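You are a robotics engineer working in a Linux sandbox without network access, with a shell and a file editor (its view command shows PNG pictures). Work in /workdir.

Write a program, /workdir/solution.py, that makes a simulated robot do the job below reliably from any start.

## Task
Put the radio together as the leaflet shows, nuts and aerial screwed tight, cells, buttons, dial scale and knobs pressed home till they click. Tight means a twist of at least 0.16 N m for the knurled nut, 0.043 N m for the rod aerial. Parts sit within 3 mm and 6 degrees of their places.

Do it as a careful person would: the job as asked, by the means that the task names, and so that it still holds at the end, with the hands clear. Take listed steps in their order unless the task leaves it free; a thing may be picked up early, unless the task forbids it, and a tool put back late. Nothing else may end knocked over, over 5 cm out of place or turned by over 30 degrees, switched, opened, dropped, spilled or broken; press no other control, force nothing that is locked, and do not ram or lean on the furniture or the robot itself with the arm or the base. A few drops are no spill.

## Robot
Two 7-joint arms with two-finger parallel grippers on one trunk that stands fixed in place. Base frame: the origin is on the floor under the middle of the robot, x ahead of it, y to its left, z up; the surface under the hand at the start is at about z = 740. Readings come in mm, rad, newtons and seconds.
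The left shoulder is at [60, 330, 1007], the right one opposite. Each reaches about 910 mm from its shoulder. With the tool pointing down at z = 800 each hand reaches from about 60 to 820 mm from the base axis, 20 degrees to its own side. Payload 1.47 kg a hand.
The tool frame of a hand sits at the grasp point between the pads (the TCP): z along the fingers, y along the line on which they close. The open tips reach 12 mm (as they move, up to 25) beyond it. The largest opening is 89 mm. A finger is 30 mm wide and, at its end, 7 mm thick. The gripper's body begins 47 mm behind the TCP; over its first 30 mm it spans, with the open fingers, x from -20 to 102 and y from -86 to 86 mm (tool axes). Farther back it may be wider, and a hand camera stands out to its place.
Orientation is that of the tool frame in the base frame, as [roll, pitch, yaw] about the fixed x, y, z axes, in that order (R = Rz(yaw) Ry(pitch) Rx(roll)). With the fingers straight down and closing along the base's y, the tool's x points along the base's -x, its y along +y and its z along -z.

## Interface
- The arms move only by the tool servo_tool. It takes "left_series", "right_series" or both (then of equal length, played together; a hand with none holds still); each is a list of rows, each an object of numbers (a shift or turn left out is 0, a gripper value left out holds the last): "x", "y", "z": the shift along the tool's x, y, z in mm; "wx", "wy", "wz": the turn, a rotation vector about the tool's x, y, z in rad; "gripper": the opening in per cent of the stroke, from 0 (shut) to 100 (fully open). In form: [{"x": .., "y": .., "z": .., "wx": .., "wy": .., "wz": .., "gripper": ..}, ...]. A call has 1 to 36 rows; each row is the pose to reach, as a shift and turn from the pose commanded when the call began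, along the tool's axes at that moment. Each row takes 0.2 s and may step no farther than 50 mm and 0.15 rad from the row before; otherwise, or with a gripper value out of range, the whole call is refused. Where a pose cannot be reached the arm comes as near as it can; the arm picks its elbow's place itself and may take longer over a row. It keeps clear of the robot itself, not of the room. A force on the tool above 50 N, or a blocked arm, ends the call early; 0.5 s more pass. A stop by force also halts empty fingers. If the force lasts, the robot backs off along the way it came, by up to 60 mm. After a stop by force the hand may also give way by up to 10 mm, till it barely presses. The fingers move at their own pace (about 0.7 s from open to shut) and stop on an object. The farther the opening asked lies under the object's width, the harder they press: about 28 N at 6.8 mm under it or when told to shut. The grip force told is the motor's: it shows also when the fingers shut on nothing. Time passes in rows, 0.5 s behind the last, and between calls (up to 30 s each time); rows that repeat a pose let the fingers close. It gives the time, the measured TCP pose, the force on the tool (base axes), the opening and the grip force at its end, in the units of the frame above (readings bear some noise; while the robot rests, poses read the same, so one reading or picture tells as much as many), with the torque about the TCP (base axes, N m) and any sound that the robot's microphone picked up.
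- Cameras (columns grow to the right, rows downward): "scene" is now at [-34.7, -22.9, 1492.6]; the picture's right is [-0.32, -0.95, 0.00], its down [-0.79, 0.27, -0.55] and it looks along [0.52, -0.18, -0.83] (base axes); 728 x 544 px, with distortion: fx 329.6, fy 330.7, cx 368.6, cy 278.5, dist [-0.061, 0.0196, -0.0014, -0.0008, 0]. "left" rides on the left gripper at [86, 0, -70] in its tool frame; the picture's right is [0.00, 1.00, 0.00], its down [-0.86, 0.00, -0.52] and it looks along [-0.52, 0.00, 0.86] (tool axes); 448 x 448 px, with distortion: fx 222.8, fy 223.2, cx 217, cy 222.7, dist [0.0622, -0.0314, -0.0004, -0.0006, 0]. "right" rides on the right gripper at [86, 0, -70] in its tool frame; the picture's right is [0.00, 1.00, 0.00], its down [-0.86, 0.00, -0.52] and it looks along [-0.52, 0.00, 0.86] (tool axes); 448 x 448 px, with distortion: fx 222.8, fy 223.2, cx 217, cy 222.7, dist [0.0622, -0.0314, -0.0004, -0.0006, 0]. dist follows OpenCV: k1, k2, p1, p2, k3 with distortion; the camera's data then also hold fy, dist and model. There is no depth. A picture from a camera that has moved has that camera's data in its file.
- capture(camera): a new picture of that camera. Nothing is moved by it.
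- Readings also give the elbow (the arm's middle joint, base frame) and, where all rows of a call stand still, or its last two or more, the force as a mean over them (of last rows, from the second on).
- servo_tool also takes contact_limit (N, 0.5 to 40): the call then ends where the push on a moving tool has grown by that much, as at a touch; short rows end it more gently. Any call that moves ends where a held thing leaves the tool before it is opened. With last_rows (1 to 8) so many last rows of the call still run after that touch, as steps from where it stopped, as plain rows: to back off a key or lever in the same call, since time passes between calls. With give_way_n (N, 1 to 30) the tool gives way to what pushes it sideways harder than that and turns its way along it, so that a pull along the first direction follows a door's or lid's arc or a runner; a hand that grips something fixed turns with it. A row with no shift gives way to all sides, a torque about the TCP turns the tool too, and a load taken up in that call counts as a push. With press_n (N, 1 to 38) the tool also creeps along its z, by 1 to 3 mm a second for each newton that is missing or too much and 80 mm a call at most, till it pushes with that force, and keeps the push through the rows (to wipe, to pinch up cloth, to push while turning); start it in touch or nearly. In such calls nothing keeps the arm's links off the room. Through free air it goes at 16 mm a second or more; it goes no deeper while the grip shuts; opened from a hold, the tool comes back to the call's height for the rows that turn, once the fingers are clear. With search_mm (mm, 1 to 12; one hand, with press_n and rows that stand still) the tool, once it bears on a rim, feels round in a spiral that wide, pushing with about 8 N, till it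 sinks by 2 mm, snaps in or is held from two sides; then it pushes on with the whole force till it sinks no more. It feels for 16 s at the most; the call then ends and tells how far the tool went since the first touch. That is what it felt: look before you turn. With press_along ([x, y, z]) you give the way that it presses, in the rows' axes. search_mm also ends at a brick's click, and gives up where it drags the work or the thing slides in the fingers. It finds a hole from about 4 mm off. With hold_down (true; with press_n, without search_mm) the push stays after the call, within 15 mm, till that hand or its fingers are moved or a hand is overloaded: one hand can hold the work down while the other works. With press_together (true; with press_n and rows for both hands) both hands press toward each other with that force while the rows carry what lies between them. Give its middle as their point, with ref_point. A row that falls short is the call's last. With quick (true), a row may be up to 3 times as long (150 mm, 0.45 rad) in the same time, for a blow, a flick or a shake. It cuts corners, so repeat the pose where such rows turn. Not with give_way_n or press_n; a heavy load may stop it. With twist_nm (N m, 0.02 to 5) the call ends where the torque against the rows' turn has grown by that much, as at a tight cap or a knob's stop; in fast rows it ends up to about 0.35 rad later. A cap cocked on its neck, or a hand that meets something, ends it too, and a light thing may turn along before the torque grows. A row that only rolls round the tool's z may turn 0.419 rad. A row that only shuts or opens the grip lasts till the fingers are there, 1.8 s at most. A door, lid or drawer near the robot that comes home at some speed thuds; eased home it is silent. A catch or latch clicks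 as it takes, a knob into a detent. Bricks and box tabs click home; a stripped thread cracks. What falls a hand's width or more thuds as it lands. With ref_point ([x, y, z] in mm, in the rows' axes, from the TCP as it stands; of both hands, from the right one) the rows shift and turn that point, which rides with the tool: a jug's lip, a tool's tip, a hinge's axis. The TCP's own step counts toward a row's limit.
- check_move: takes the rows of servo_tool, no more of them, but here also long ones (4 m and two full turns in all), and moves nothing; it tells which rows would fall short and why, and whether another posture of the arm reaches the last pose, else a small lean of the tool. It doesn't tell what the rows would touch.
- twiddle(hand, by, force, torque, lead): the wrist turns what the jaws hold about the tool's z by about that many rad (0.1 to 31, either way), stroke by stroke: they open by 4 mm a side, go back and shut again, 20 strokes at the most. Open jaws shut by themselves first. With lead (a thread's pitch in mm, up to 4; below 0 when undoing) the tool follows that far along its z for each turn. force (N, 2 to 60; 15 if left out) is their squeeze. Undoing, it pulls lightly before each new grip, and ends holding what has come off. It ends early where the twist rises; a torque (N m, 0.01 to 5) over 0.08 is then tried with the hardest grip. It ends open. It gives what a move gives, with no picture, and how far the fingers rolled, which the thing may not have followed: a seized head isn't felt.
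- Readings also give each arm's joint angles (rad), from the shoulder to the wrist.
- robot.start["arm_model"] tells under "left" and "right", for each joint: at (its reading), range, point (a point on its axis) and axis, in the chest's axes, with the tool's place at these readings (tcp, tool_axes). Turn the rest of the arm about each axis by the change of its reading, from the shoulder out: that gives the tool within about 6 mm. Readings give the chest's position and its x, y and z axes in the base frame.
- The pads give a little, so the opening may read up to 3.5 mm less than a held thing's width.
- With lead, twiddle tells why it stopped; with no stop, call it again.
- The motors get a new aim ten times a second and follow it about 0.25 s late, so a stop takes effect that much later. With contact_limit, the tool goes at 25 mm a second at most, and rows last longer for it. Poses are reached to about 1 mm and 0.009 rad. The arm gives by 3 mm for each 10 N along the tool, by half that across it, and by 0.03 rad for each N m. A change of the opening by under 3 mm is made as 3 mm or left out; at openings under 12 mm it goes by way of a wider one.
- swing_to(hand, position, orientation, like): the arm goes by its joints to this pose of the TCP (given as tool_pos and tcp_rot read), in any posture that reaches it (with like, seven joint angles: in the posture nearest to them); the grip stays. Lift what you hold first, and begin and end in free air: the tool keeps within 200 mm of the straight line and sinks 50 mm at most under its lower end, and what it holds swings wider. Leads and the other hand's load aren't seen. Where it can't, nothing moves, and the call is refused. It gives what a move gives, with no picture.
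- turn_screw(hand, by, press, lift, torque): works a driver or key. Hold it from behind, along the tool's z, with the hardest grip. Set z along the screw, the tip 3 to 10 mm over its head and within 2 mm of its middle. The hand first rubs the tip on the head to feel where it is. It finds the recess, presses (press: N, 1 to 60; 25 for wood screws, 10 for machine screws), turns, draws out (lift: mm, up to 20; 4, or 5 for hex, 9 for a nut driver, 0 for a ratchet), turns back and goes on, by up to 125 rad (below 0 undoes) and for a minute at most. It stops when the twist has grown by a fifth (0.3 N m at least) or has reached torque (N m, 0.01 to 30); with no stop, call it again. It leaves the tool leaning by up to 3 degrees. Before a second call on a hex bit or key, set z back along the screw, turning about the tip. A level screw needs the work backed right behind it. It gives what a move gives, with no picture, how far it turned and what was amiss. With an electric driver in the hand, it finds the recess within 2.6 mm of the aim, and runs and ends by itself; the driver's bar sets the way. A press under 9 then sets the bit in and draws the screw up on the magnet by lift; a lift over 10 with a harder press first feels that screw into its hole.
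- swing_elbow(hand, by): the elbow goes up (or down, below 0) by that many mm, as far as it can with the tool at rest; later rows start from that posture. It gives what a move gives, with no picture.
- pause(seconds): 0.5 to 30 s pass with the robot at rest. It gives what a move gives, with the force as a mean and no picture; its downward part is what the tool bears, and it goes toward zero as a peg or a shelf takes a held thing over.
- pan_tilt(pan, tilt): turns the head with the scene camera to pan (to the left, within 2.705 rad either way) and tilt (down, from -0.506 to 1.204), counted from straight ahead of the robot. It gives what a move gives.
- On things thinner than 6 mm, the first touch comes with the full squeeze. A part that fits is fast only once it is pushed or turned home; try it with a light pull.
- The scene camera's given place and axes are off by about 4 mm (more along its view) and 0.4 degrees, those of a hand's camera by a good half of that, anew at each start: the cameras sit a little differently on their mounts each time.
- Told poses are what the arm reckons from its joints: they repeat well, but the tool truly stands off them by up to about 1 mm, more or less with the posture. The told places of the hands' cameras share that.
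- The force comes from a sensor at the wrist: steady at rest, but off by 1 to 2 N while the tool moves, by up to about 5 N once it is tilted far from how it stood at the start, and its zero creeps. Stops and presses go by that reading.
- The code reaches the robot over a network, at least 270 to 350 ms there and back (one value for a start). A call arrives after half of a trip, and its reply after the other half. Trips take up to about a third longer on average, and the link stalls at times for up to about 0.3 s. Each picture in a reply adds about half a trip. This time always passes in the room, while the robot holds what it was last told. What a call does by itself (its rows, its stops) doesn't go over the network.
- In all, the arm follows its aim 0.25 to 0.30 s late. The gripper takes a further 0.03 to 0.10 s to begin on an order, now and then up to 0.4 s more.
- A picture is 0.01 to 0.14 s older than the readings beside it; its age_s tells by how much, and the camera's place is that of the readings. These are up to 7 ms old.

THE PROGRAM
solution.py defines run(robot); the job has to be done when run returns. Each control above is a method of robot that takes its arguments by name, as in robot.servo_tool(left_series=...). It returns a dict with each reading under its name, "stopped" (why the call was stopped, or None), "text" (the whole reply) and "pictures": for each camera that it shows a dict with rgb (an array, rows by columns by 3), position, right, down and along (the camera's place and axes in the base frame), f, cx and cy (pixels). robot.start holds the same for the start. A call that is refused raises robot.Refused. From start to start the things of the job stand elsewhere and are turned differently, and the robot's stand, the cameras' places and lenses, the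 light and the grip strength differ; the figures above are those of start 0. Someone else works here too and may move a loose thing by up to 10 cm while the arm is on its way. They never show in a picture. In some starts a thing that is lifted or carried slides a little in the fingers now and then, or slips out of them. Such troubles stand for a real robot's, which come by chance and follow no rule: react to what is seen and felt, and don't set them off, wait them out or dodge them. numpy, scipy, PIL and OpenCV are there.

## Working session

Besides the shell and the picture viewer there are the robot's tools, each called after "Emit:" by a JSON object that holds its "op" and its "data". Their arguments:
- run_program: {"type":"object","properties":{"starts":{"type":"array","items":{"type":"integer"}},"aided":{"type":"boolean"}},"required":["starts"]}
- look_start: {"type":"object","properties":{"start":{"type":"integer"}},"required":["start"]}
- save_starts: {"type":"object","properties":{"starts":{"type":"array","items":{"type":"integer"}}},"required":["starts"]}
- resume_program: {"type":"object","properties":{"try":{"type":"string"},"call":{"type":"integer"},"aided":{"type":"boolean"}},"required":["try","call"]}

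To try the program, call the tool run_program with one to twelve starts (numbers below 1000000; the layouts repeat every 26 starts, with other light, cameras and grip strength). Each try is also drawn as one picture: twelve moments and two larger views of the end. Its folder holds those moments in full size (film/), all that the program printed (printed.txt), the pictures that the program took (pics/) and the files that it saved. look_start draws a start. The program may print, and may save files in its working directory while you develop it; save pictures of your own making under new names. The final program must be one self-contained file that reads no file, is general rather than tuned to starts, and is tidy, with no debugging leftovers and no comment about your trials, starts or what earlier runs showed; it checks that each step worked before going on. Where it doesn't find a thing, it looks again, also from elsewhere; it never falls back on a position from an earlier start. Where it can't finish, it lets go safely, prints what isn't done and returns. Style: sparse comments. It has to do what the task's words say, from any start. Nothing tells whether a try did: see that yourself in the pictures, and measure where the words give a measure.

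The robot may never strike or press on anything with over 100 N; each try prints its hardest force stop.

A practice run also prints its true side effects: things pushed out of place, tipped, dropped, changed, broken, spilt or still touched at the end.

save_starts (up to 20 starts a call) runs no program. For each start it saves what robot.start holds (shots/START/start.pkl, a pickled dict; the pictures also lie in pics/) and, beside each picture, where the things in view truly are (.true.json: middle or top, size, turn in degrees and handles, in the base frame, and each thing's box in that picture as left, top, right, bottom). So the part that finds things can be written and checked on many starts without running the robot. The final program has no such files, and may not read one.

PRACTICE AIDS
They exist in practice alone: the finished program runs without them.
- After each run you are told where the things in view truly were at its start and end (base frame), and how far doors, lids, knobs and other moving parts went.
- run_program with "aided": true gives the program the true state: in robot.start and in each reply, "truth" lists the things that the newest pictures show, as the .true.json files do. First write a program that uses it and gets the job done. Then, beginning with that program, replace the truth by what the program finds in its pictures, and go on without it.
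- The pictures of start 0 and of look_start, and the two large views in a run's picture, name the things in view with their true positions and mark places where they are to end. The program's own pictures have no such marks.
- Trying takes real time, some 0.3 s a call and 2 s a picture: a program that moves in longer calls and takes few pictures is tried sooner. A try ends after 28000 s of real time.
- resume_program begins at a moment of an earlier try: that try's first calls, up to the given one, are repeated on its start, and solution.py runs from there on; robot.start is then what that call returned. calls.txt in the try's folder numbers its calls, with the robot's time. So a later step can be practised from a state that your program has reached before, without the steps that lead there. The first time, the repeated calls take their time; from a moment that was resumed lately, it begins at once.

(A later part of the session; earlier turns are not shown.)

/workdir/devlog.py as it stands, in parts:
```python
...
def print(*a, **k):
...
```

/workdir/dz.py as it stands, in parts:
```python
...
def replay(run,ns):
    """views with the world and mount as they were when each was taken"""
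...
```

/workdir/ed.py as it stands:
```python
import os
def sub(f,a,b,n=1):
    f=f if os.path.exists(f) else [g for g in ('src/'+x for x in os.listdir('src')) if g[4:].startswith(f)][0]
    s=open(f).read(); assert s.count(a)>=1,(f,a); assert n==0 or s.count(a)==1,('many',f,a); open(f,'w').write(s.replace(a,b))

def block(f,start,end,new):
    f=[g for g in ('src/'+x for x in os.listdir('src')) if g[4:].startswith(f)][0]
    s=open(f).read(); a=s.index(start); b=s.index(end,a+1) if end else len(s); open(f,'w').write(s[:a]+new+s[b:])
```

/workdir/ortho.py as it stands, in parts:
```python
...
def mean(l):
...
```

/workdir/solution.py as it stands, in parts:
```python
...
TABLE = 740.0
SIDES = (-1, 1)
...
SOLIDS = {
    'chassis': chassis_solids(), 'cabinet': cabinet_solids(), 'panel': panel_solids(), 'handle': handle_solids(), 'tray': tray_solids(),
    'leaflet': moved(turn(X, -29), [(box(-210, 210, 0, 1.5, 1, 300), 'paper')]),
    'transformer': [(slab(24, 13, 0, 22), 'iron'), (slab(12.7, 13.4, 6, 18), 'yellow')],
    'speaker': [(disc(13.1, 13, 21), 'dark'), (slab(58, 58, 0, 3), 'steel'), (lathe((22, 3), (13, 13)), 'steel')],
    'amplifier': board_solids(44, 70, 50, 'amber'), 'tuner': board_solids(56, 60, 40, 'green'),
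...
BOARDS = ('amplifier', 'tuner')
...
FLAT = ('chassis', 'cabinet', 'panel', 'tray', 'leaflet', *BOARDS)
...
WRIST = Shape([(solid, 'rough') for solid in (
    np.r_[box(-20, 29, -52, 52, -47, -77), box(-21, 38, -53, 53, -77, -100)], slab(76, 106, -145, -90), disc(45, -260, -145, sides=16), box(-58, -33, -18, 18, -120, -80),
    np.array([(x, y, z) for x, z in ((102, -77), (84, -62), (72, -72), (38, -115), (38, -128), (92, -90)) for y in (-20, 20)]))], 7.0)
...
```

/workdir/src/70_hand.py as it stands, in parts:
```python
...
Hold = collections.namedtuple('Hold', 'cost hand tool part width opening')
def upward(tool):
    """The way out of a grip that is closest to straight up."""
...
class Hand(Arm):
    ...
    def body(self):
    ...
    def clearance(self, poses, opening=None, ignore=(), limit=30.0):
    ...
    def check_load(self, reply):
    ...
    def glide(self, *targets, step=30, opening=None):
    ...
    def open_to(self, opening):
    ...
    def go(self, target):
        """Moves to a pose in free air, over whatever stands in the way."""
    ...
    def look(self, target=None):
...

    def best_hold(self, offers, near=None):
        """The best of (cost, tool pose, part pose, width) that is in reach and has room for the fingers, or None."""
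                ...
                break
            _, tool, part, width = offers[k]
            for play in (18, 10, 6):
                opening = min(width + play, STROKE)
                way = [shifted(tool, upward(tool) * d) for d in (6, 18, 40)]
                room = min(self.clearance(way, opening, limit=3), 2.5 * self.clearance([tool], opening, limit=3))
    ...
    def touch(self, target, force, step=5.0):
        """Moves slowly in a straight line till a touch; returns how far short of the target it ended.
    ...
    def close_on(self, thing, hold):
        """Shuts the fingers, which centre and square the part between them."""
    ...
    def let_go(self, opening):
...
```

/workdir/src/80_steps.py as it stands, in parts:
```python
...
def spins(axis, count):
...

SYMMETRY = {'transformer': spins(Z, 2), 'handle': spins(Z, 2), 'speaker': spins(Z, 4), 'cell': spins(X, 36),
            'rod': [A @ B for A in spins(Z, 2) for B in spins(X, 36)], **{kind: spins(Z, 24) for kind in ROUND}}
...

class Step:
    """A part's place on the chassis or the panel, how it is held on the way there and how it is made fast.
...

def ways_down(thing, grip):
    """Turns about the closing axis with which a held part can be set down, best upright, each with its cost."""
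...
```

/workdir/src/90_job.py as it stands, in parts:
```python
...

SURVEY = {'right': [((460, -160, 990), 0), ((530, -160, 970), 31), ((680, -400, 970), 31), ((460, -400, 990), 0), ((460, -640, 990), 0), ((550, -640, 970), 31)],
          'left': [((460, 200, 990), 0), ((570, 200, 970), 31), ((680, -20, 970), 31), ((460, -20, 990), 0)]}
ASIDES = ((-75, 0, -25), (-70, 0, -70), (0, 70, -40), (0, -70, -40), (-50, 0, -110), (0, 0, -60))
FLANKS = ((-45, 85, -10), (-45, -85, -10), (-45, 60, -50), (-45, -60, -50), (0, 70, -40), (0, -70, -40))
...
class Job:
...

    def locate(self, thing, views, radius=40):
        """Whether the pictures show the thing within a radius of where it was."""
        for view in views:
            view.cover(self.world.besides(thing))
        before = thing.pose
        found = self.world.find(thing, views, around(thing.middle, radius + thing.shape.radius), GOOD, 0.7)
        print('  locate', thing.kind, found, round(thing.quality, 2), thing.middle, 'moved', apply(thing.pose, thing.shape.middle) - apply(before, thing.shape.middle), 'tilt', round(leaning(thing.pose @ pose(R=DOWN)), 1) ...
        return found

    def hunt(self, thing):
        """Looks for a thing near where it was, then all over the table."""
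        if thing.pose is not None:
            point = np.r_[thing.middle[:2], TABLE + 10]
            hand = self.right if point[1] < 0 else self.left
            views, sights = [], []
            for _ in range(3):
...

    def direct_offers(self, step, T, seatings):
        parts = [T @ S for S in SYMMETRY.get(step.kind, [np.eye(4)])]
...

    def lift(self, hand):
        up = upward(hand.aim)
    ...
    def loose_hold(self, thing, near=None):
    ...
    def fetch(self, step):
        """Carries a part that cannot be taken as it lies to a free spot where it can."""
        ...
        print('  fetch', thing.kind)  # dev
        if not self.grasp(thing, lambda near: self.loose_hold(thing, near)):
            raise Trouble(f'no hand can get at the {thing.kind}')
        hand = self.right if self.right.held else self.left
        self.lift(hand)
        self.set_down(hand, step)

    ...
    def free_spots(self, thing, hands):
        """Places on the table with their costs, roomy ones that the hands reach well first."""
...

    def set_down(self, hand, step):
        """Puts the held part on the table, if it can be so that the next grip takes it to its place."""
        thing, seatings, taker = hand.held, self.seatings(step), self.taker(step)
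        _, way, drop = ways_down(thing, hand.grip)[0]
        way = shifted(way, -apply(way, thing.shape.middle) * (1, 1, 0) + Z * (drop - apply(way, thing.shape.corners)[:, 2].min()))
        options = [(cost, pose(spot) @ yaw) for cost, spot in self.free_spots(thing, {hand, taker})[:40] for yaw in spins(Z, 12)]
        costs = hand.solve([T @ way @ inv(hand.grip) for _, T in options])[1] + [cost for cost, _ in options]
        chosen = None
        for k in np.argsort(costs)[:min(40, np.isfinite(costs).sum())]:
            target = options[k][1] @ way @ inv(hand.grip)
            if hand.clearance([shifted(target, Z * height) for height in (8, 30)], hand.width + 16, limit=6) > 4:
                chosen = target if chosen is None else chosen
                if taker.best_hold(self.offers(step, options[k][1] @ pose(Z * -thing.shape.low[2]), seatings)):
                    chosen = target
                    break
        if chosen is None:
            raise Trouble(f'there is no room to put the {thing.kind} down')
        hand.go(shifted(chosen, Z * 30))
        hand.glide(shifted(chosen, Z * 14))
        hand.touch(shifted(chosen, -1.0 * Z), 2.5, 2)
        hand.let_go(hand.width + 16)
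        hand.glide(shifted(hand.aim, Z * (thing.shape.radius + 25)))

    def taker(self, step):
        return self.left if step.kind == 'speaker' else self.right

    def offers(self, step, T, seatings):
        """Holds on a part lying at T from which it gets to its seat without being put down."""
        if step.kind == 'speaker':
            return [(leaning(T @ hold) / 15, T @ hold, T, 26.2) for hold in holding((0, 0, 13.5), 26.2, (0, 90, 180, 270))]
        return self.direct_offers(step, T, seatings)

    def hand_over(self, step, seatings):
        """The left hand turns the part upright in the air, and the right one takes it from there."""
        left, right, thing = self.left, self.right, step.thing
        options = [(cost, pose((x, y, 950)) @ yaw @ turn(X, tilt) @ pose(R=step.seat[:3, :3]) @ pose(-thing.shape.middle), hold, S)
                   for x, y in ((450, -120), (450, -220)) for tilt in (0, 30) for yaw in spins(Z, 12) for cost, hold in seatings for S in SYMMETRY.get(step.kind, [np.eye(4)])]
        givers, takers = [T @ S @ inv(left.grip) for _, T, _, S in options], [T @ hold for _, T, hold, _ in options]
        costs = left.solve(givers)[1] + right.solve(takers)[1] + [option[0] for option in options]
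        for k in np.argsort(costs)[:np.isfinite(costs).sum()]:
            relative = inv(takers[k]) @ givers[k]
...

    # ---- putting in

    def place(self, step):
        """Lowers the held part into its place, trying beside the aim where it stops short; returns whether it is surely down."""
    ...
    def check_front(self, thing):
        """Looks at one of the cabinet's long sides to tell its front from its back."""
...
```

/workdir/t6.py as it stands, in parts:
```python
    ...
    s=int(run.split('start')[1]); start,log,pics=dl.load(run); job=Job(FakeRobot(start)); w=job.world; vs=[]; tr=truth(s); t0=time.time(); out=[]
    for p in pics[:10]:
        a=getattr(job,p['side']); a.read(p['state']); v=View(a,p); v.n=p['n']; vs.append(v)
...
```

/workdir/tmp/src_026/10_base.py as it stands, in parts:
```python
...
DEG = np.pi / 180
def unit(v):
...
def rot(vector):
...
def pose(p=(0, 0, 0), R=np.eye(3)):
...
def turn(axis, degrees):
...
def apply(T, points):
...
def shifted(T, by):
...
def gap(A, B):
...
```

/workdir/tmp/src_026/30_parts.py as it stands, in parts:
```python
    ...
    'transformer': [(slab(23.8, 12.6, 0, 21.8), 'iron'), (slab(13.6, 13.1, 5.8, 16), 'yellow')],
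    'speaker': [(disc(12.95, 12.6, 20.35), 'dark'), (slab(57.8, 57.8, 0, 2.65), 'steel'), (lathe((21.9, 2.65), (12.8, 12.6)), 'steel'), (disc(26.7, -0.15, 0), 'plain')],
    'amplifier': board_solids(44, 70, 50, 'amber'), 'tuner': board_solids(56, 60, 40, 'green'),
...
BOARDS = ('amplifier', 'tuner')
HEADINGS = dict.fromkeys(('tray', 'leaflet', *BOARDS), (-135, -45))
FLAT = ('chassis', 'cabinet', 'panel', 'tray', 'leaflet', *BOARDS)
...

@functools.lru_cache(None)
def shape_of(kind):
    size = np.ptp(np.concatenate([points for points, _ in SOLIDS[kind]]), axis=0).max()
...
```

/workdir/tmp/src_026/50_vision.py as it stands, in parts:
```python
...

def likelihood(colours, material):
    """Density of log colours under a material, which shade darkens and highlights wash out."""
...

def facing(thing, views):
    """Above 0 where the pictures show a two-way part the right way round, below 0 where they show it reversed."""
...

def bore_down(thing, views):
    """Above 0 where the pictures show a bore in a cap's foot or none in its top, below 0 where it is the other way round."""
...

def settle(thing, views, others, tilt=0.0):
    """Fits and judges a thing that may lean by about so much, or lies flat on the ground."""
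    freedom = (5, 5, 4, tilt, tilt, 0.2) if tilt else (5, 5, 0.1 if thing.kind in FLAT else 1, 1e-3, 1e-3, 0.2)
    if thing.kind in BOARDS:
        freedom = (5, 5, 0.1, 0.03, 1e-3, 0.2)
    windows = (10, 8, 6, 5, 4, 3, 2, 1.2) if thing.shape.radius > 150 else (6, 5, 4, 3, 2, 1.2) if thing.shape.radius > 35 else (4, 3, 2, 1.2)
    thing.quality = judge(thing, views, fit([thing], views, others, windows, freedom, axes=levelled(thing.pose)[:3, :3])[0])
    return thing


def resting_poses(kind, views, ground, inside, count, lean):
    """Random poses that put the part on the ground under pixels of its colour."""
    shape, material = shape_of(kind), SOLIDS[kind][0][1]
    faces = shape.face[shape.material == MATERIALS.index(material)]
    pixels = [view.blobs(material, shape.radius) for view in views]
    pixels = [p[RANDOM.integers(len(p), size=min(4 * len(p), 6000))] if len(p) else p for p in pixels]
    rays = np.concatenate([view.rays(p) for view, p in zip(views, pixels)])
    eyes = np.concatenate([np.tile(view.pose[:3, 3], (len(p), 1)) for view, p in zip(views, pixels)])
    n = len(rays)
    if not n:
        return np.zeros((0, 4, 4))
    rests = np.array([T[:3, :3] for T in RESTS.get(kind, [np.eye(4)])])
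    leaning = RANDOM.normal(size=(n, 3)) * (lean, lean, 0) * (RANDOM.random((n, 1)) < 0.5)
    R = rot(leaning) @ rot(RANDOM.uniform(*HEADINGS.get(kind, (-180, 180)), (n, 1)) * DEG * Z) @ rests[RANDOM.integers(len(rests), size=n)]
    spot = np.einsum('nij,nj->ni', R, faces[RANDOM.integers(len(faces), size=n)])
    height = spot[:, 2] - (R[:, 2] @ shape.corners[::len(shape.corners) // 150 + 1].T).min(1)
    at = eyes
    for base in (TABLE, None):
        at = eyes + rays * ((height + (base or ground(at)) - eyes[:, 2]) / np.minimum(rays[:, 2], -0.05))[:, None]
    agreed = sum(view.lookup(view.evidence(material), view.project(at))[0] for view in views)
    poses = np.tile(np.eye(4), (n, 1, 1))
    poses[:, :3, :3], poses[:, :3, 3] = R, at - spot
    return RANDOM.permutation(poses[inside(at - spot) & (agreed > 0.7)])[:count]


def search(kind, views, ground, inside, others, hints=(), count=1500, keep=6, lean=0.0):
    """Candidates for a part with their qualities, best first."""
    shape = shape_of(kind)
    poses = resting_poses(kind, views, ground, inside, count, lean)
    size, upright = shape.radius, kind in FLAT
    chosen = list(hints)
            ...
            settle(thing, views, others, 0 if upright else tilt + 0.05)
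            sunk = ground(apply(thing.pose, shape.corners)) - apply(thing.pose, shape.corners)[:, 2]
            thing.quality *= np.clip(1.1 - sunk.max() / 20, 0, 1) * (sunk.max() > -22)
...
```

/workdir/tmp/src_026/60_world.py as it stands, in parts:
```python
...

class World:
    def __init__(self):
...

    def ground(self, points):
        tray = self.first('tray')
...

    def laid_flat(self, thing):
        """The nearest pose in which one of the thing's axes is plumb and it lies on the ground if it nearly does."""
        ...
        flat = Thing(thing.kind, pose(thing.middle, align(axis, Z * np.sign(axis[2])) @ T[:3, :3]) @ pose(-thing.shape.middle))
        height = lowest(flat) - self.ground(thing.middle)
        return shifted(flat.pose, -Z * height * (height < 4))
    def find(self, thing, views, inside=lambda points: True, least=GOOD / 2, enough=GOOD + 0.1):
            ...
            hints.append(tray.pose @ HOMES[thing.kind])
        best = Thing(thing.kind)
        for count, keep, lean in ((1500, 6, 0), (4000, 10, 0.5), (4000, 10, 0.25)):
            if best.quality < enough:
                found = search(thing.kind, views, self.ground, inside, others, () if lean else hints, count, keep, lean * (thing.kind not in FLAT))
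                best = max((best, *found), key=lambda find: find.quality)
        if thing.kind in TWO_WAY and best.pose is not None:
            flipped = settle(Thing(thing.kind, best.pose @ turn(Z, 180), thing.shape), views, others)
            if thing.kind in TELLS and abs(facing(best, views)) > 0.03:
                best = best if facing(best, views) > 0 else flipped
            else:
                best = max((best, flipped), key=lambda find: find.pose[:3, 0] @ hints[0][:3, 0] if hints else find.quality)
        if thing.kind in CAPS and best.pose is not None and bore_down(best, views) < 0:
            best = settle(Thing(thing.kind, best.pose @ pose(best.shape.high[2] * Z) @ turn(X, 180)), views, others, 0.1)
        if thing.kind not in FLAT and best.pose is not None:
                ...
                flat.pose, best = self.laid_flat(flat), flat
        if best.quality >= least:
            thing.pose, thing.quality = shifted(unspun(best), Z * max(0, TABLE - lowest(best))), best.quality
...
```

```bash
cd /workdir && grep -h meet runs/026*/dev.txt | head -8; cat > q.py <<'E'
from ed import sub,block
# ---- parts
sub('30',"(disc(26.7, -0.15, 0), 'plain')","(disc(26.7, -0.15, 0), 'dark')")
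block('30',"HEADINGS = ","@functools.lru_cache(None)\ndef shape_of","""FLAT = ('chassis', 'tray', 'leaflet')
CAPS = ('red button', 'yellow button', 'blue button', 'volume knob', 'tuning knob')
ROUND, ROLLERS, TWO_WAY = (*CAPS, 'nut', 'aerial'), ('cell', 'rod'), ('chassis', 'cabinet', 'dial scale')
HEADINGS = dict.fromkeys(('tray', 'leaflet', *BOARDS), (-135, -45))
DECKS = {'tray': 8, 'chassis': 11, 'panel': 9.2}
# A patch that is red, unlike its twin half a turn away: its points, the way it faces and the redness that parts the two.
TELLS = {'cabinet': (np.array([(x, 46, z) for x in range(-63, 64, 14) for z in range(20, 71, 10)]), Y, 0.26),
         'dial scale': (np.array([(7.25, y, 3.8) for y in np.linspace(-7, 7, 60)]), Z, 0.38)}
# The ways in which a part can lie on the table, each as its direction that then points up.
UPS = {'transformer': (Z, X, -X, Y, -Y), 'speaker': (Z, -Z, np.array([0, 0.74, -0.67])), 'amplifier': (Y, -Y), 'tuner': (Y, -Y),
       'cell': (Z, X), 'rod': (Z,), 'cabinet': (Z, Y, -Y), 'panel': (Z,), 'handle': (Z, Y, -Y, -Z), 'dial scale': (Z, -Z), 'aerial': (X, -X),
       **dict.fromkeys((*CAPS, 'nut'), (Z, X, -X, -Z))}


""")
# ---- vision
block('50',"def facing(","def bore_down(",'''def redness(kind, T, views):
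    """Above 0 where the pictures show a part's red patch where this pose has it, below 0 where they show that it isn't there."""
    points, normal, limit = TELLS[kind]
    points, votes = apply(T, points), 0
    for view in views:
        squareness = unit(view.pose[:3, 3] - points.mean(0)) @ T[:3, :3] @ normal
        if squareness > 0.18 and view.shows(points.mean(0), 50):
            red, free = view.lookup(view.colours[..., 1], view.project(points))
            votes += min(2 * squareness, 1) * np.mean(free * np.clip(red - limit, -0.3, 0.3))
    return votes


def facing(thing, views):
    """Above 0 where the pictures show a two-way part the right way round, below 0 where they show it reversed."""
    return redness(thing.kind, thing.pose, views) - redness(thing.kind, thing.pose @ turn(Z, 180), views)


''')
block('50',"def settle(","def search(",'''def settle(thing, views, others, tilt=0.0):
    """Fits and judges a thing that may lean by about so much, or lies flat on the ground."""
    freedom = (5, 5, 4, tilt, tilt, 0.2) if tilt else (5, 5, 0.1 if thing.shape.radius > 80 else 1, 1e-3, 1e-3, 0.2)
    if racked(thing):
        freedom = (5, 5, 0.1, 0.03, 1e-3, 0.2)
    windows = (10, 8, 6, 5, 4, 3, 2, 1.2) if thing.shape.radius > 150 else (6, 5, 4, 3, 2, 1.2) if thing.shape.radius > 35 else (4, 3, 2, 1.2)
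    thing.quality = judge(thing, views, fit([thing], views, others, windows, freedom, axes=levelled(thing.pose)[:3, :3])[0])
    return thing


def resting_poses(kind, views, world, inside, count, lean):
    """Random poses that put the part on the ground under pixels of its colour: upright, or with a lean lying any way."""
    shape, material = shape_of(kind), SOLIDS[kind][0][1]
    faces = shape.face[shape.material == MATERIALS.index(material)]
    pixels = [view.blobs(material, shape.radius) for view in views]
    pixels = [p[RANDOM.integers(len(p), size=min(10 * len(p), 9000))] if len(p) else p for p in pixels]
    rays = np.concatenate([view.rays(p) for view, p in zip(views, pixels)])
    eyes = np.concatenate([np.tile(view.pose[:3, 3], (len(p), 1)) for view, p in zip(views, pixels)])
    n = len(rays)
    if not n:
        return np.zeros((0, 4, 4))
    rests = np.array([align(up, Z) for up in (UPS[kind][0], *UPS[kind])] if lean else [np.eye(3)])
    leaning = RANDOM.normal(size=(n, 3)) * (lean, lean, 0) * (RANDOM.random((n, 1)) < 0.5)
    headings = RANDOM.uniform(*(HEADINGS.get(kind, (-180, 180)) if not lean else (-180, 180)), (n, 1))
    R = rot(leaning) @ rot(headings * DEG * Z) @ rests[RANDOM.integers(len(rests), size=n)]
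    spot = np.einsum('nij,nj->ni', R, faces[RANDOM.integers(len(faces), size=n)])
    height = spot[:, 2] - (R[:, 2] @ shape.corners[::len(shape.corners) // 150 + 1].T).min(1)
    level = RANDOM.choice(world.levels(kind), n)
    at = eyes + rays * ((height + level - eyes[:, 2]) / np.minimum(rays[:, 2], -0.05))[:, None]
    agreed = sum(view.lookup(view.evidence(material), view.project(at))[0] for view in views)
    poses = np.tile(np.eye(4), (n, 1, 1))
    poses[:, :3, :3], poses[:, :3, 3] = R, at - spot
    return RANDOM.permutation(poses[inside(at - spot) & (agreed > 0.7) & (np.abs(world.ground(at, kind) - level) < 4)])[:count]


''')
sub('50',"""def search(kind, views, ground, inside, others,""","""def search(kind, views, world, inside, others,""")
sub('50',"""    poses = resting_poses(kind, views, ground, inside, count, lean)
    size, upright = shape.radius, kind in FLAT""","""    poses = resting_poses(kind, views, world, inside, count, lean)
    size, upright = shape.radius, not lean and (shape.radius > 95 or kind in BOARDS)""")
sub('50',"sunk = ground(apply(thing.pose, shape.corners)) -","sunk = world.ground(apply(thing.pose, shape.corners), kind, thing.middle[2]) -")
sub('50',"""def likelihood(""",'''def racked(thing):
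    return thing.kind in BOARDS and thing.pose[2, 2] > 0.95


def upside_down(thing):
    return thing.pose @ pose(thing.shape.high[2] * Z) @ turn(X, 180)


def likelihood(''')
# ---- world
block('60',"    def ground(","    def laid_flat(",'''    def decks(self, kind):
        """The things on which a part of this kind may lie, each with the height of its top."""
        return [(thing, thing.pose[2, 3] + DECKS[thing.kind]) for thing in self.besides()
                if thing.kind in DECKS and thing.kind != kind and kind not in FLAT]

    def levels(self, kind):
        return [TABLE, *(top for _, top in self.decks(kind))]

    def ground(self, points, kind, below=np.inf):
        height = np.full(np.shape(points)[:-1], TABLE)
        for deck, top in self.decks(kind):
            if top < below:
                height = np.maximum(height, top * (np.abs(apply(inv(deck.pose), points)[..., :2]) < deck.shape.high[:2]).all(-1))
        return height

''')
sub('60',"self.ground(thing.middle)","self.ground(thing.middle, thing.kind, thing.middle[2])")
block('60',"        best = Thing(thing.kind)\n","        if best.quality >= least:",'''        best = Thing(thing.kind)
        for count, keep, lean in ((1500, 6, 0), (4000, 10, 0.5), (4000, 10, 0.15)):
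            if best.quality < enough:
                found = search(thing.kind, views, self, inside, others, () if lean else hints, count, keep, lean * (thing.kind not in FLAT))
                best = max((best, *found), key=lambda find: find.quality)
        if best.pose is None:
            return False
        if thing.kind not in FLAT and not racked(best):
            flat = settle(Thing(thing.kind, self.laid_flat(best)), views, others)
            if flat.quality > best.quality - (0.1 if gap(flat.pose, unspun(best))[1] < (20 if thing.kind in CAPS else 6) else 0.03):
                flat.pose, best = self.laid_flat(flat), flat
        best = right_way(best, views, others, thing.pose)
''')
sub('60',"""class World:""",'''def right_way(thing, views, others, before):
    """The thing as found, or its look-alike the other way round or up where the pictures speak for that."""
    kind = thing.kind
    if kind == 'dial scale':
        ways = [thing.pose @ S for S in spins(Z, 2)] + [upside_down(thing) @ S for S in spins(Z, 2)]
        ways = sorted(ways, key=lambda T: (-round(T[2, 2]), -redness(kind, T, views)))
        close = [view for view in views if np.linalg.norm(view.pose[:3, 3] - thing.middle) < 230]
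        thing.pose = ways[2] if redness(kind, ways[0], close) < -0.1 else ways[0]
    elif kind in TWO_WAY:
        flipped = settle(Thing(kind, thing.pose @ turn(Z, 180), thing.shape), views, others, 0.03 * (abs(thing.pose[2, :3]).max() < 0.9999))
        if kind in TELLS and abs(facing(thing, views)) > 0.03:
            return thing if facing(thing, views) > 0 else flipped
        return max((thing, flipped), key=lambda find: find.quality if before is None else find.pose[:3, 0] @ before[:3, 0])
    elif kind in CAPS and bore_down(thing, views) < 0:
        thing.pose = upside_down(thing)
    elif kind == 'nut':
        flipped = settle(Thing(kind, upside_down(thing)), views, others, 0.1 * (abs(thing.pose[2, :3]).max() < 0.9999))
        print('    nut ways', round(thing.quality, 2), round(flipped.quality, 2), round(thing.pose[2, 2], 1))  # dev
        return max((thing, flipped), key=lambda find: find.quality + 0.01 * find.pose[2, 2])
    return thing


class World:''')
# ---- steps
block('80',"SYMMETRY = ","class Step:",'''SYMMETRY = {'transformer': [A @ B for A in spins(Z, 2) for B in (np.eye(4), pose(21.8 * Z) @ turn(X, 180))],
            'handle': spins(Z, 2), 'speaker': spins(Z, 4), 'cell': spins(X, 36),
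            'rod': [A @ B for A in spins(Z, 2) for B in spins(X, 36)], **{kind: spins(Z, 24) for kind in ROUND}}
DIAMETERS = {'red button': 16, 'yellow button': 16, 'blue button': 16, 'volume knob': 22, 'tuning knob': 28}
# Parts that are large enough for both hands at once: lying the wrong way, they are turned in the air.
PASSED = ('speaker', *BOARDS, 'handle', 'dial scale', 'aerial')

# Where a part can be pinched to move it about: the middle, the closing axis, the width and how deep the tips may go.
PINCHES = {
    'transformer': [((0, 0, 13), Y, 13, 7), ((0, 0, 13), X, 24, 7)],
    'speaker': [((0, 0, 17), turn(Z, a)[:3, 0], 26.2, 3.7) for a in (0, 22, 45, 67)] + [((0, -19, 1.3), X, 58, 7)],
    'amplifier': [((0, 0, 30), X, 44, 7)], 'tuner': [((0, 0, 24), X, 56, 7)],
    'cell': [((0, 0, 0), Y, 25.2, 7)], 'rod': [((0, 0, 0), Y, 12.8, 2.4)],
    'cabinet': [((x, s * 44.15, 80), Y, 3.7, 10) for s in SIDES for x in (0, -30, 30)] + [((s * 87.15, 0, 78), X, 3.7, 12) for s in SIDES],
    'panel': [((0, -28, 15.5), Y, 23.3, 5), ((0, -28, 15.5), X, 73.3, 5)],
    'handle': [((0, 0, 34), Y, 15.6, 7), ((68, 0, 2), Y, 16.2, 7), ((70, 0, 2), Z, 4, 6.5)],
    'nut': [((0, 0, 8.5), Y, 22, 5)], 'dial scale': [((0, 0, 1.75), X, 68, 3), ((0, 0, 1.75), Y, 18, 3)], 'aerial': [((0, 0, 27), Y, 9, 6)],
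    **{kind: [((0, 0, 7), Y, width, 5.5)] for kind, width in DIAMETERS.items()}}


''')
block('80',"def ways_down(",None,'''def grounded(thing, R):
    """The pose with these axes that puts a part's middle over the origin and its lowest point level with it."""
    return pose(-R @ thing.shape.middle * (1, 1, 0) - Z * (thing.shape.corners @ R[2]).min(), R)


def ways_down(thing, grip):
    """The ways to set a held part down, best upright, each with its cost, the part's pose when let go and its pose at rest."""
    tool, ways = inv(grip), []
    y, tips = tool[:3, 1], apply(tool, box(-15.2, 15.2, -9, 9, 20, 24.5))
    for up, lean in itertools.product(UPS[thing.kind], (0, -10, 10, -20, 20)):
        if abs(up @ y) < 0.45:
            rest = align(up, Z)
            R = align(rest @ rot(y * lean * DEG) @ unit(up - y * (up @ y)), Z) @ rest
            if -30 <= np.arctan2(R[2] @ tool[:3, 0], -R[2] @ tool[:3, 2]) / DEG <= 55:
                T = grounded(thing, R)
                drop = max(0, -apply(T, tips)[:, 2].min() + 0.5)
                cost = (1 - up[2]) * (0.2 if thing.kind in PASSED else 6) + abs(lean) / 12 + drop / 3
                ways.append((cost, shifted(T, Z * drop), grounded(thing, rest)))
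    return sorted(ways, key=lambda way: way[0])


def loose_offers(thing):
    """Ways to pick a part up as it lies, with the fingers' low corner just over the ground or, for a thin part, on it."""
    offers, ground = [], lowest(thing)
    for S, (middle, axis, width, depth), sign in itertools.product(SYMMETRY.get(thing.kind, [np.eye(4)]), PINCHES[thing.kind], SIDES):
        part = thing.pose @ S
        middle, y = apply(part, middle), sign * part[:3, :3] @ axis
        if abs(y[2]) > (0.05 if thing.kind in ROLLERS and abs(part[2, 0]) < 0.5 else 0.45) or sign < 0 and thing.kind in ROUND:
            continue
        down, thin = unit(y * y[2] - Z), middle[2] < ground + 3
        for pitch in np.array([0] if thin else [0, 20, 35, 50]) * DEG:
            R = np.c_[np.cross(y, down), y, down] @ rot(Y * pitch)
            height = middle[2] - ground - (-0.8 if thin else 1.4) - abs(y[2]) * (width / 2 + 7)
            inside = min(depth, height / (np.cos(pitch) + np.sin(pitch)))
            aside = max(0, 15.2 - (height - inside * np.cos(pitch)) / np.sin(pitch)) if pitch else 0
            tool = pose(middle, R) @ pose((aside, 0, inside - fingertip(width)))
            ways = ways_down(thing, inv(tool) @ part)
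            if inside > 0.5 and ways:
                lever = np.linalg.norm((middle - thing.middle)[:2])
                offers.append((ways[0][0] + pitch + 3 * abs(y[2]) + max(0, 4 - inside) / 2 + lever / 25, tool, part, width))
    return offers


def meetings(step, seatings, grip, width):
    """The ways in which the right hand can join the left on a part: the cost, the hold and the part's symmetric turn."""
    left = apply(inv(grip), np.r_[WRIST.face, fingers(round(width + 16)).face[::2], fingers(round(width)).face[::2]])
    right = WRIST, fingers(round(step.width)), fingers(round(step.width + 18))
    return [(cost, hold, S) for cost, hold in seatings for S in SYMMETRY.get(step.kind, [np.eye(4)])[::1 + 2 * (step.kind in ROUND)]
            if all(shape.distance(apply(inv(S @ hold), left)).min() > 4 for shape in right)]


''')
sub('70',"def best_hold(self, offers, near=None):","def best_hold(self, offers, near=None, suits=None):")
sub('70',"""            _, tool, part, width = offers[k]
""","""            _, tool, part, width = offers[k]
            if suits and not suits(inv(tool) @ part, width):
                continue
""")
# ---- job
sub('90',"((460, -160, 990), 0), ((530, -160, 970), 31), ((680, -400, 970), 31), ((460, -400, 990), 0), ((460, -640, 990), 0), ((550, -640, 970), 31)],",
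 "((460, -160, 990), 0), ((530, -160, 970), 31), ((680, -400, 970), 31), ((460, -400, 990), 0), ((460, -640, 990), 0), ((550, -640, 970), 31),\n                    ((620, -520, 980), 5), ((620, -260, 980), 5)],")
block('90',"    def locate(","    def hunt(",'''    def locate(self, thing, views, radius=40):
        """Whether the pictures show the thing within a radius of where it was, if need be on top of the radio."""
        before, inside = thing.pose, around(thing.middle, radius + thing.shape.radius)
        decks = [deck for deck, _ in self.world.decks(thing.kind) if deck.kind != 'tray']
        near = [deck for deck in decks if np.linalg.norm((deck.middle - thing.middle)[:2]) < radius + deck.shape.radius]
        for bare in ([], near) if near else ([],):
            for view in views:
                view.cover(self.world.besides(thing, *bare))
            if self.world.find(thing, views, inside, GOOD + 0.05 * bool(bare), 0.7):
                print('  locate', thing.kind, True, round(thing.quality, 2), thing.middle, 'moved', apply(thing.pose, thing.shape.middle) - apply(before, thing.shape.middle), 'tilt', round(leaning(thing.pose @ pose(R=DOWN)), 1), 'BARE' * bool(bare))  # dev
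                return True
        print('  locate', thing.kind, False)  # dev
        return False

''')
block('90',"    def direct_offers(","    def lift(",'''    def first_hold(self, step, T, seatings, near=None):
        """The best hold on a part lying at T from which it gets to its seat without being put down, or None."""
        parts = [T @ S for S in SYMMETRY.get(step.kind, [np.eye(4)])]
        offers = [(cost + leaning(part @ hold) / 15, part @ hold, part, step.width) for cost, hold in seatings for part in parts if leaning(part @ hold) < 40]
        if offers or step.kind not in PASSED:
            return self.right.best_hold(offers, near)
        return self.left.best_hold(loose_offers(Thing(step.kind, T)), near, functools.partial(meetings, step, seatings))

    def look_over(self, hand, thing, tool, way):
        """Pictures of a thing from the side and from where the fingers come at it, and how far off that is."""
        over = max(40, ((apply(thing.pose, thing.shape.corners) - apply(tool, Z * 24)) @ way).max() + 22)
        hover = shifted(tool, way * over) @ pose((-5, 0, -8))
        edge_on = thing.kind in BOARDS and abs(tool[:3, 1] @ thing.pose[:3, 1]) > 0.7
        asides = [hover @ pose(offset) for offset in (FLANKS if edge_on else ASIDES)]
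        asides = [T for T, strain in zip(asides, hand.solve(asides)[1]) if np.isfinite(strain) and hand.clearance([T]) > 12]
        return [hand.look(T) for T in (*asides[:1 + edge_on], hover)], over

    def grasp(self, thing, plan):
        """Takes the thing with the hold that the plan gives once it has been seen from close by; returns the hand, or None if there is no hold."""
        hold = plan(None)
        for _ in range(4):
            if hold is None:
                return None
            hand, tool = hold.hand, hold.tool
            hand.open_to(max(hold.opening, 30))
            views, over = self.look_over(hand, thing, tool, upward(tool))
            if not self.locate(thing, views):
                if not self.locate(thing, views[-1:], 120):
                    self.hunt(thing)
                hold = plan(None)
                continue
            hold = plan(tool)
            if hold and hold.hand is hand and gap(hold.tool, tool)[0] < 25 and gap(hold.tool, tool)[1] < 25:
                break
        else:
            raise Trouble(f'the {thing.kind} does not stay in sight')
        above = shifted(hold.tool, upward(hold.tool) * (over - 12))
        hand.glide(above, opening=hold.opening)
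        try:
            if hand.touch(hold.tool, 5) > 2.5:
                raise Trouble(f'the fingers met something over the {thing.kind}')
            hand.close_on(thing, hold)
        except Trouble:
            hand.open_to(hold.opening)
            hand.glide(above)
            raise
        self.lift(hand)
        return hand

''')
sub('90',"""        if not self.grasp(thing, lambda near: self.loose_hold(thing, near)):
            raise Trouble(f'no hand can get at the {thing.kind}')
        hand = self.right if self.right.held else self.left
        self.lift(hand)
""","""        hand = self.grasp(thing, lambda near: self.loose_hold(thing, near))
        if not hand:
            raise Trouble(f'no hand can get at the {thing.kind}')
""")
block('90',"    def set_down(","    # ---- putting in",'''    def set_down(self, hand, step):
        """Puts the held part on the table, if it can be so that the next grip takes it to its place."""
        thing, seatings = hand.held, self.seatings(step)
        ways = ways_down(thing, hand.grip)
        if not ways:
            return
        _, way, rest = ways[0]
        options = [(cost, pose(spot) @ yaw) for cost, spot in self.free_spots(thing, self.hands if thing.kind in PASSED else {hand, self.right})[:40] for yaw in spins(Z, 12)]
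        costs = hand.solve([T @ way @ inv(hand.grip) for _, T in options])[1] + [cost for cost, _ in options]
        chosen, held = None, hand.held
        for k in np.argsort(costs)[:min(40, np.isfinite(costs).sum())]:
            spot = options[k][1]
            if hand.clearance([shifted(spot @ way @ inv(hand.grip), Z * height) for height in (8, 30)], hand.width + 16, limit=6) > 4:
                chosen = spot if chosen is None else chosen
                hand.held, thing.pose = None, spot @ rest
                useful = self.first_hold(step, thing.pose, seatings)
                hand.held, thing.pose = held, hand.tool @ hand.grip
                if useful:
                    chosen = spot
                    break
        if chosen is None:
            raise Trouble(f'there is no room to put the {thing.kind} down')
        target = chosen @ way @ inv(hand.grip)
        hand.go(shifted(target, Z * 30))
        hand.glide(shifted(target, Z * 14))
        hand.touch(shifted(target, -1.0 * Z), 2.5, 2)
        hand.let_go(hand.width + 16)
        thing.pose = chosen @ rest
        hand.glide(shifted(hand.aim, Z * (thing.shape.radius + 25)))

    def hand_over(self, step, seatings):
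        """The left hand turns the part in the air, and the right one takes it from there."""
        left, right, thing = self.left, self.right, step.thing
        givers = [tool_pose((450, y, 960), azimuth, pitch) @ turn(Z, roll) @ pose(-apply(left.grip, thing.shape.middle))
                  for y in (-40, -160) for azimuth in range(-150, 1, 30) for pitch in (40, 60, 80, 95) for roll in (0, 90, 180, 270)]
        ways = meetings(step, seatings, left.grip, left.width)
        options = [(cost + strain, T, hold, S) for T, strain in zip(givers, left.solve(givers)[1]) if np.isfinite(strain)
                   for cost, hold, S in ways if leaning(T @ left.grip @ S @ hold) < 105]
        takers = [T @ left.grip @ S @ hold for _, T, hold, S in options]
        costs = [option[0] for option in options] + sum(right.solve([T @ pose(offset) for T in takers])[1] for offset in ((0, 0, 0), (-40, 0, -100))) / 2 if options else []
        if not np.isfinite(costs).any():
            raise Trouble(f'the hands cannot pass the {thing.kind} between them')
        _, giver, hold, S = options[np.argmin(costs)]
        print('  meet', costs.min(), giver[:3, 3], giver[:3, 2], giver[:3, 0], takers[np.argmin(costs)][:3, [2, 0]].T.ravel())  # dev
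        right.rest()
        left.go(giver)
        thing.pose, left.grip = thing.pose @ S, left.grip @ S
        right.open_to(step.width + 18)
        views, over = self.look_over(right, thing, thing.pose @ hold, -(thing.pose @ hold)[:3, 2])
        left.check_load(left.call('pause', seconds=0.5))
        before = thing.pose
        quality = fit([thing], views, left.body(), (10, 8, 6, 5, 4, 3, 2, 1.5, 1.2), (4, 4, 4, 0.05, 0.05, 0.05))[0]
        print('  passed', quality, step_between(before, thing.pose) * [1, 1, 1, 1e3, 1e3, 1e3])  # dev
        taken = Hold(0, right, thing.pose @ hold, thing.pose, step.width, step.width + 18)
        right.glide(taken.tool @ pose((12 - over) * Z))
        try:
            if right.touch(taken.tool, 5) > 2.5:
                raise Trouble(f'the right hand met something on the way to the {thing.kind}')
            right.close_on(thing, taken)
        except Trouble:
            right.open_to(taken.opening)
            right.glide(taken.tool @ pose(-over * Z))
            right.rest()
            raise
        left.let_go(left.width + 16)
        left.glide(left.aim @ pose(-60 * Z))
        left.rest()
        thing.pose = right.tool @ right.grip

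    def take(self, step):
        """Gets the step's part into the right hand."""
        thing, seatings = step.thing, self.seatings(step)
        if not seatings:
            raise Trouble(f'the place of the {thing.kind} is out of reach')
        for _ in range(4):
            if thing.pose is None:
                self.hunt(thing)
            if thing.kind == 'cabinet' and thing.pose[2, 2] > 0.9:
                self.check_front(thing)
            hand = self.grasp(thing, lambda near: self.first_hold(step, thing.pose, seatings, near))
            if hand:
                return self.hand_over(step, seatings) if hand is self.left else None
            self.fetch(step)
        raise Trouble(f'the {thing.kind} cannot be held as its place asks')

''')
E
python3 q.py && python3 build.py && cat > q.py <<'E'
from dz import *
for run,k,nss in (('026_start9','nut',((374,376),(436,438),(444,),(448,450),(468,470))),):
    for ns in nss:
        w,arms,vs=replay(run,ns); t=min([t for t in w.besides() if t.kind==k and not t.mounted],key=lambda t:np.linalg.norm(t.middle-vs[-1].tool[:3,3]))
        for v in vs: v.cover(w.besides(t))
        t0=time.time(); print(ns,w.find(t,vs,around(t.middle,60),GOOD,.7),round(t.quality,2),t.pose[:3,2],t.middle,round(time.time()-t0,1))
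E
python3 q.py; sed -i 's/pics\[:10\]/pics[:int(__import__("os").environ.get("NV",10))]/' t6.py; python3 t6.py 026_start1 026_start3 026_start7 026_start10 2>&1 | grep -v 'nut ways\|^left\|^right\|^survey'
```

```text
  meet 0.6239422927473713 [ 0.43 -0.75 -0.5 ] [ 0.25 -0.44  0.86] [-0.43  0.75  0.5 ]
  meet 0.6277008063772382 [ 0.43 -0.75 -0.5 ] [ 0.25 -0.43  0.87] [-0.43  0.75  0.5 ]
  meet 0.6260526081195311 [ 0.43 -0.75 -0.5 ] [ 0.25 -0.43  0.87] [-0.43  0.75  0.5 ]
  meet 0.7188567384097126 [ 0.43 -0.75 -0.5 ] [ 0.25 -0.43  0.87] [-0.43  0.75  0.5 ]
  meet 0.598301955741224 [ 0.43 -0.75 -0.5 ] [ 0.25 -0.43  0.87] [ 0.43 -0.75 -0.5 ]
  meet 0.6431250185133457 [ 0.43 -0.75 -0.5 ] [ 0.25 -0.43  0.87] [ 0.43 -0.75 -0.5 ]
  meet 0.6823020793471871 [ 0.43 -0.75 -0.5 ] [ 0.25 -0.43  0.87] [-0.43  0.75  0.5 ]
    nut ways 0.81 0.53 1.0
(374, 376) True 0.81 [0. 0. 1.] [468.43  -9.15 754.57] 0.2
    nut ways 0.41 0.28 1.0
(436, 438) True 0.41 [-0. -0.  1.] [769.68  66.98 746.58] 0.6
    nut ways 0.57 0.44 1.0
(444,) True 0.57 [-0.  0.  1.] [763.61  99.2  746.58] 0.2
    nut ways 0.66 0.58 1.0
(448, 450) True 0.66 [ 0. -0.  1.] [763.35  98.95 746.58] 0.6
    nut ways 0.7 0.54 1.0
(468, 470) True 0.7 [-0.  0.  1.] [ 359.82 -120.69  746.58] 0.5
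1 19 table [  23. -257.] leaflet [237.  63.] -86 0.49 tuning knob NONE
3 16 table [  24. -253.] leaflet [220.  61.] -89 0.53 
7 18 table [  30. -265.] leaflet [238.  85.] -92 0.74 transformer 0.29 e2
10 18 table [  24. -263.] leaflet [222.  90.] -87 0.51 
```

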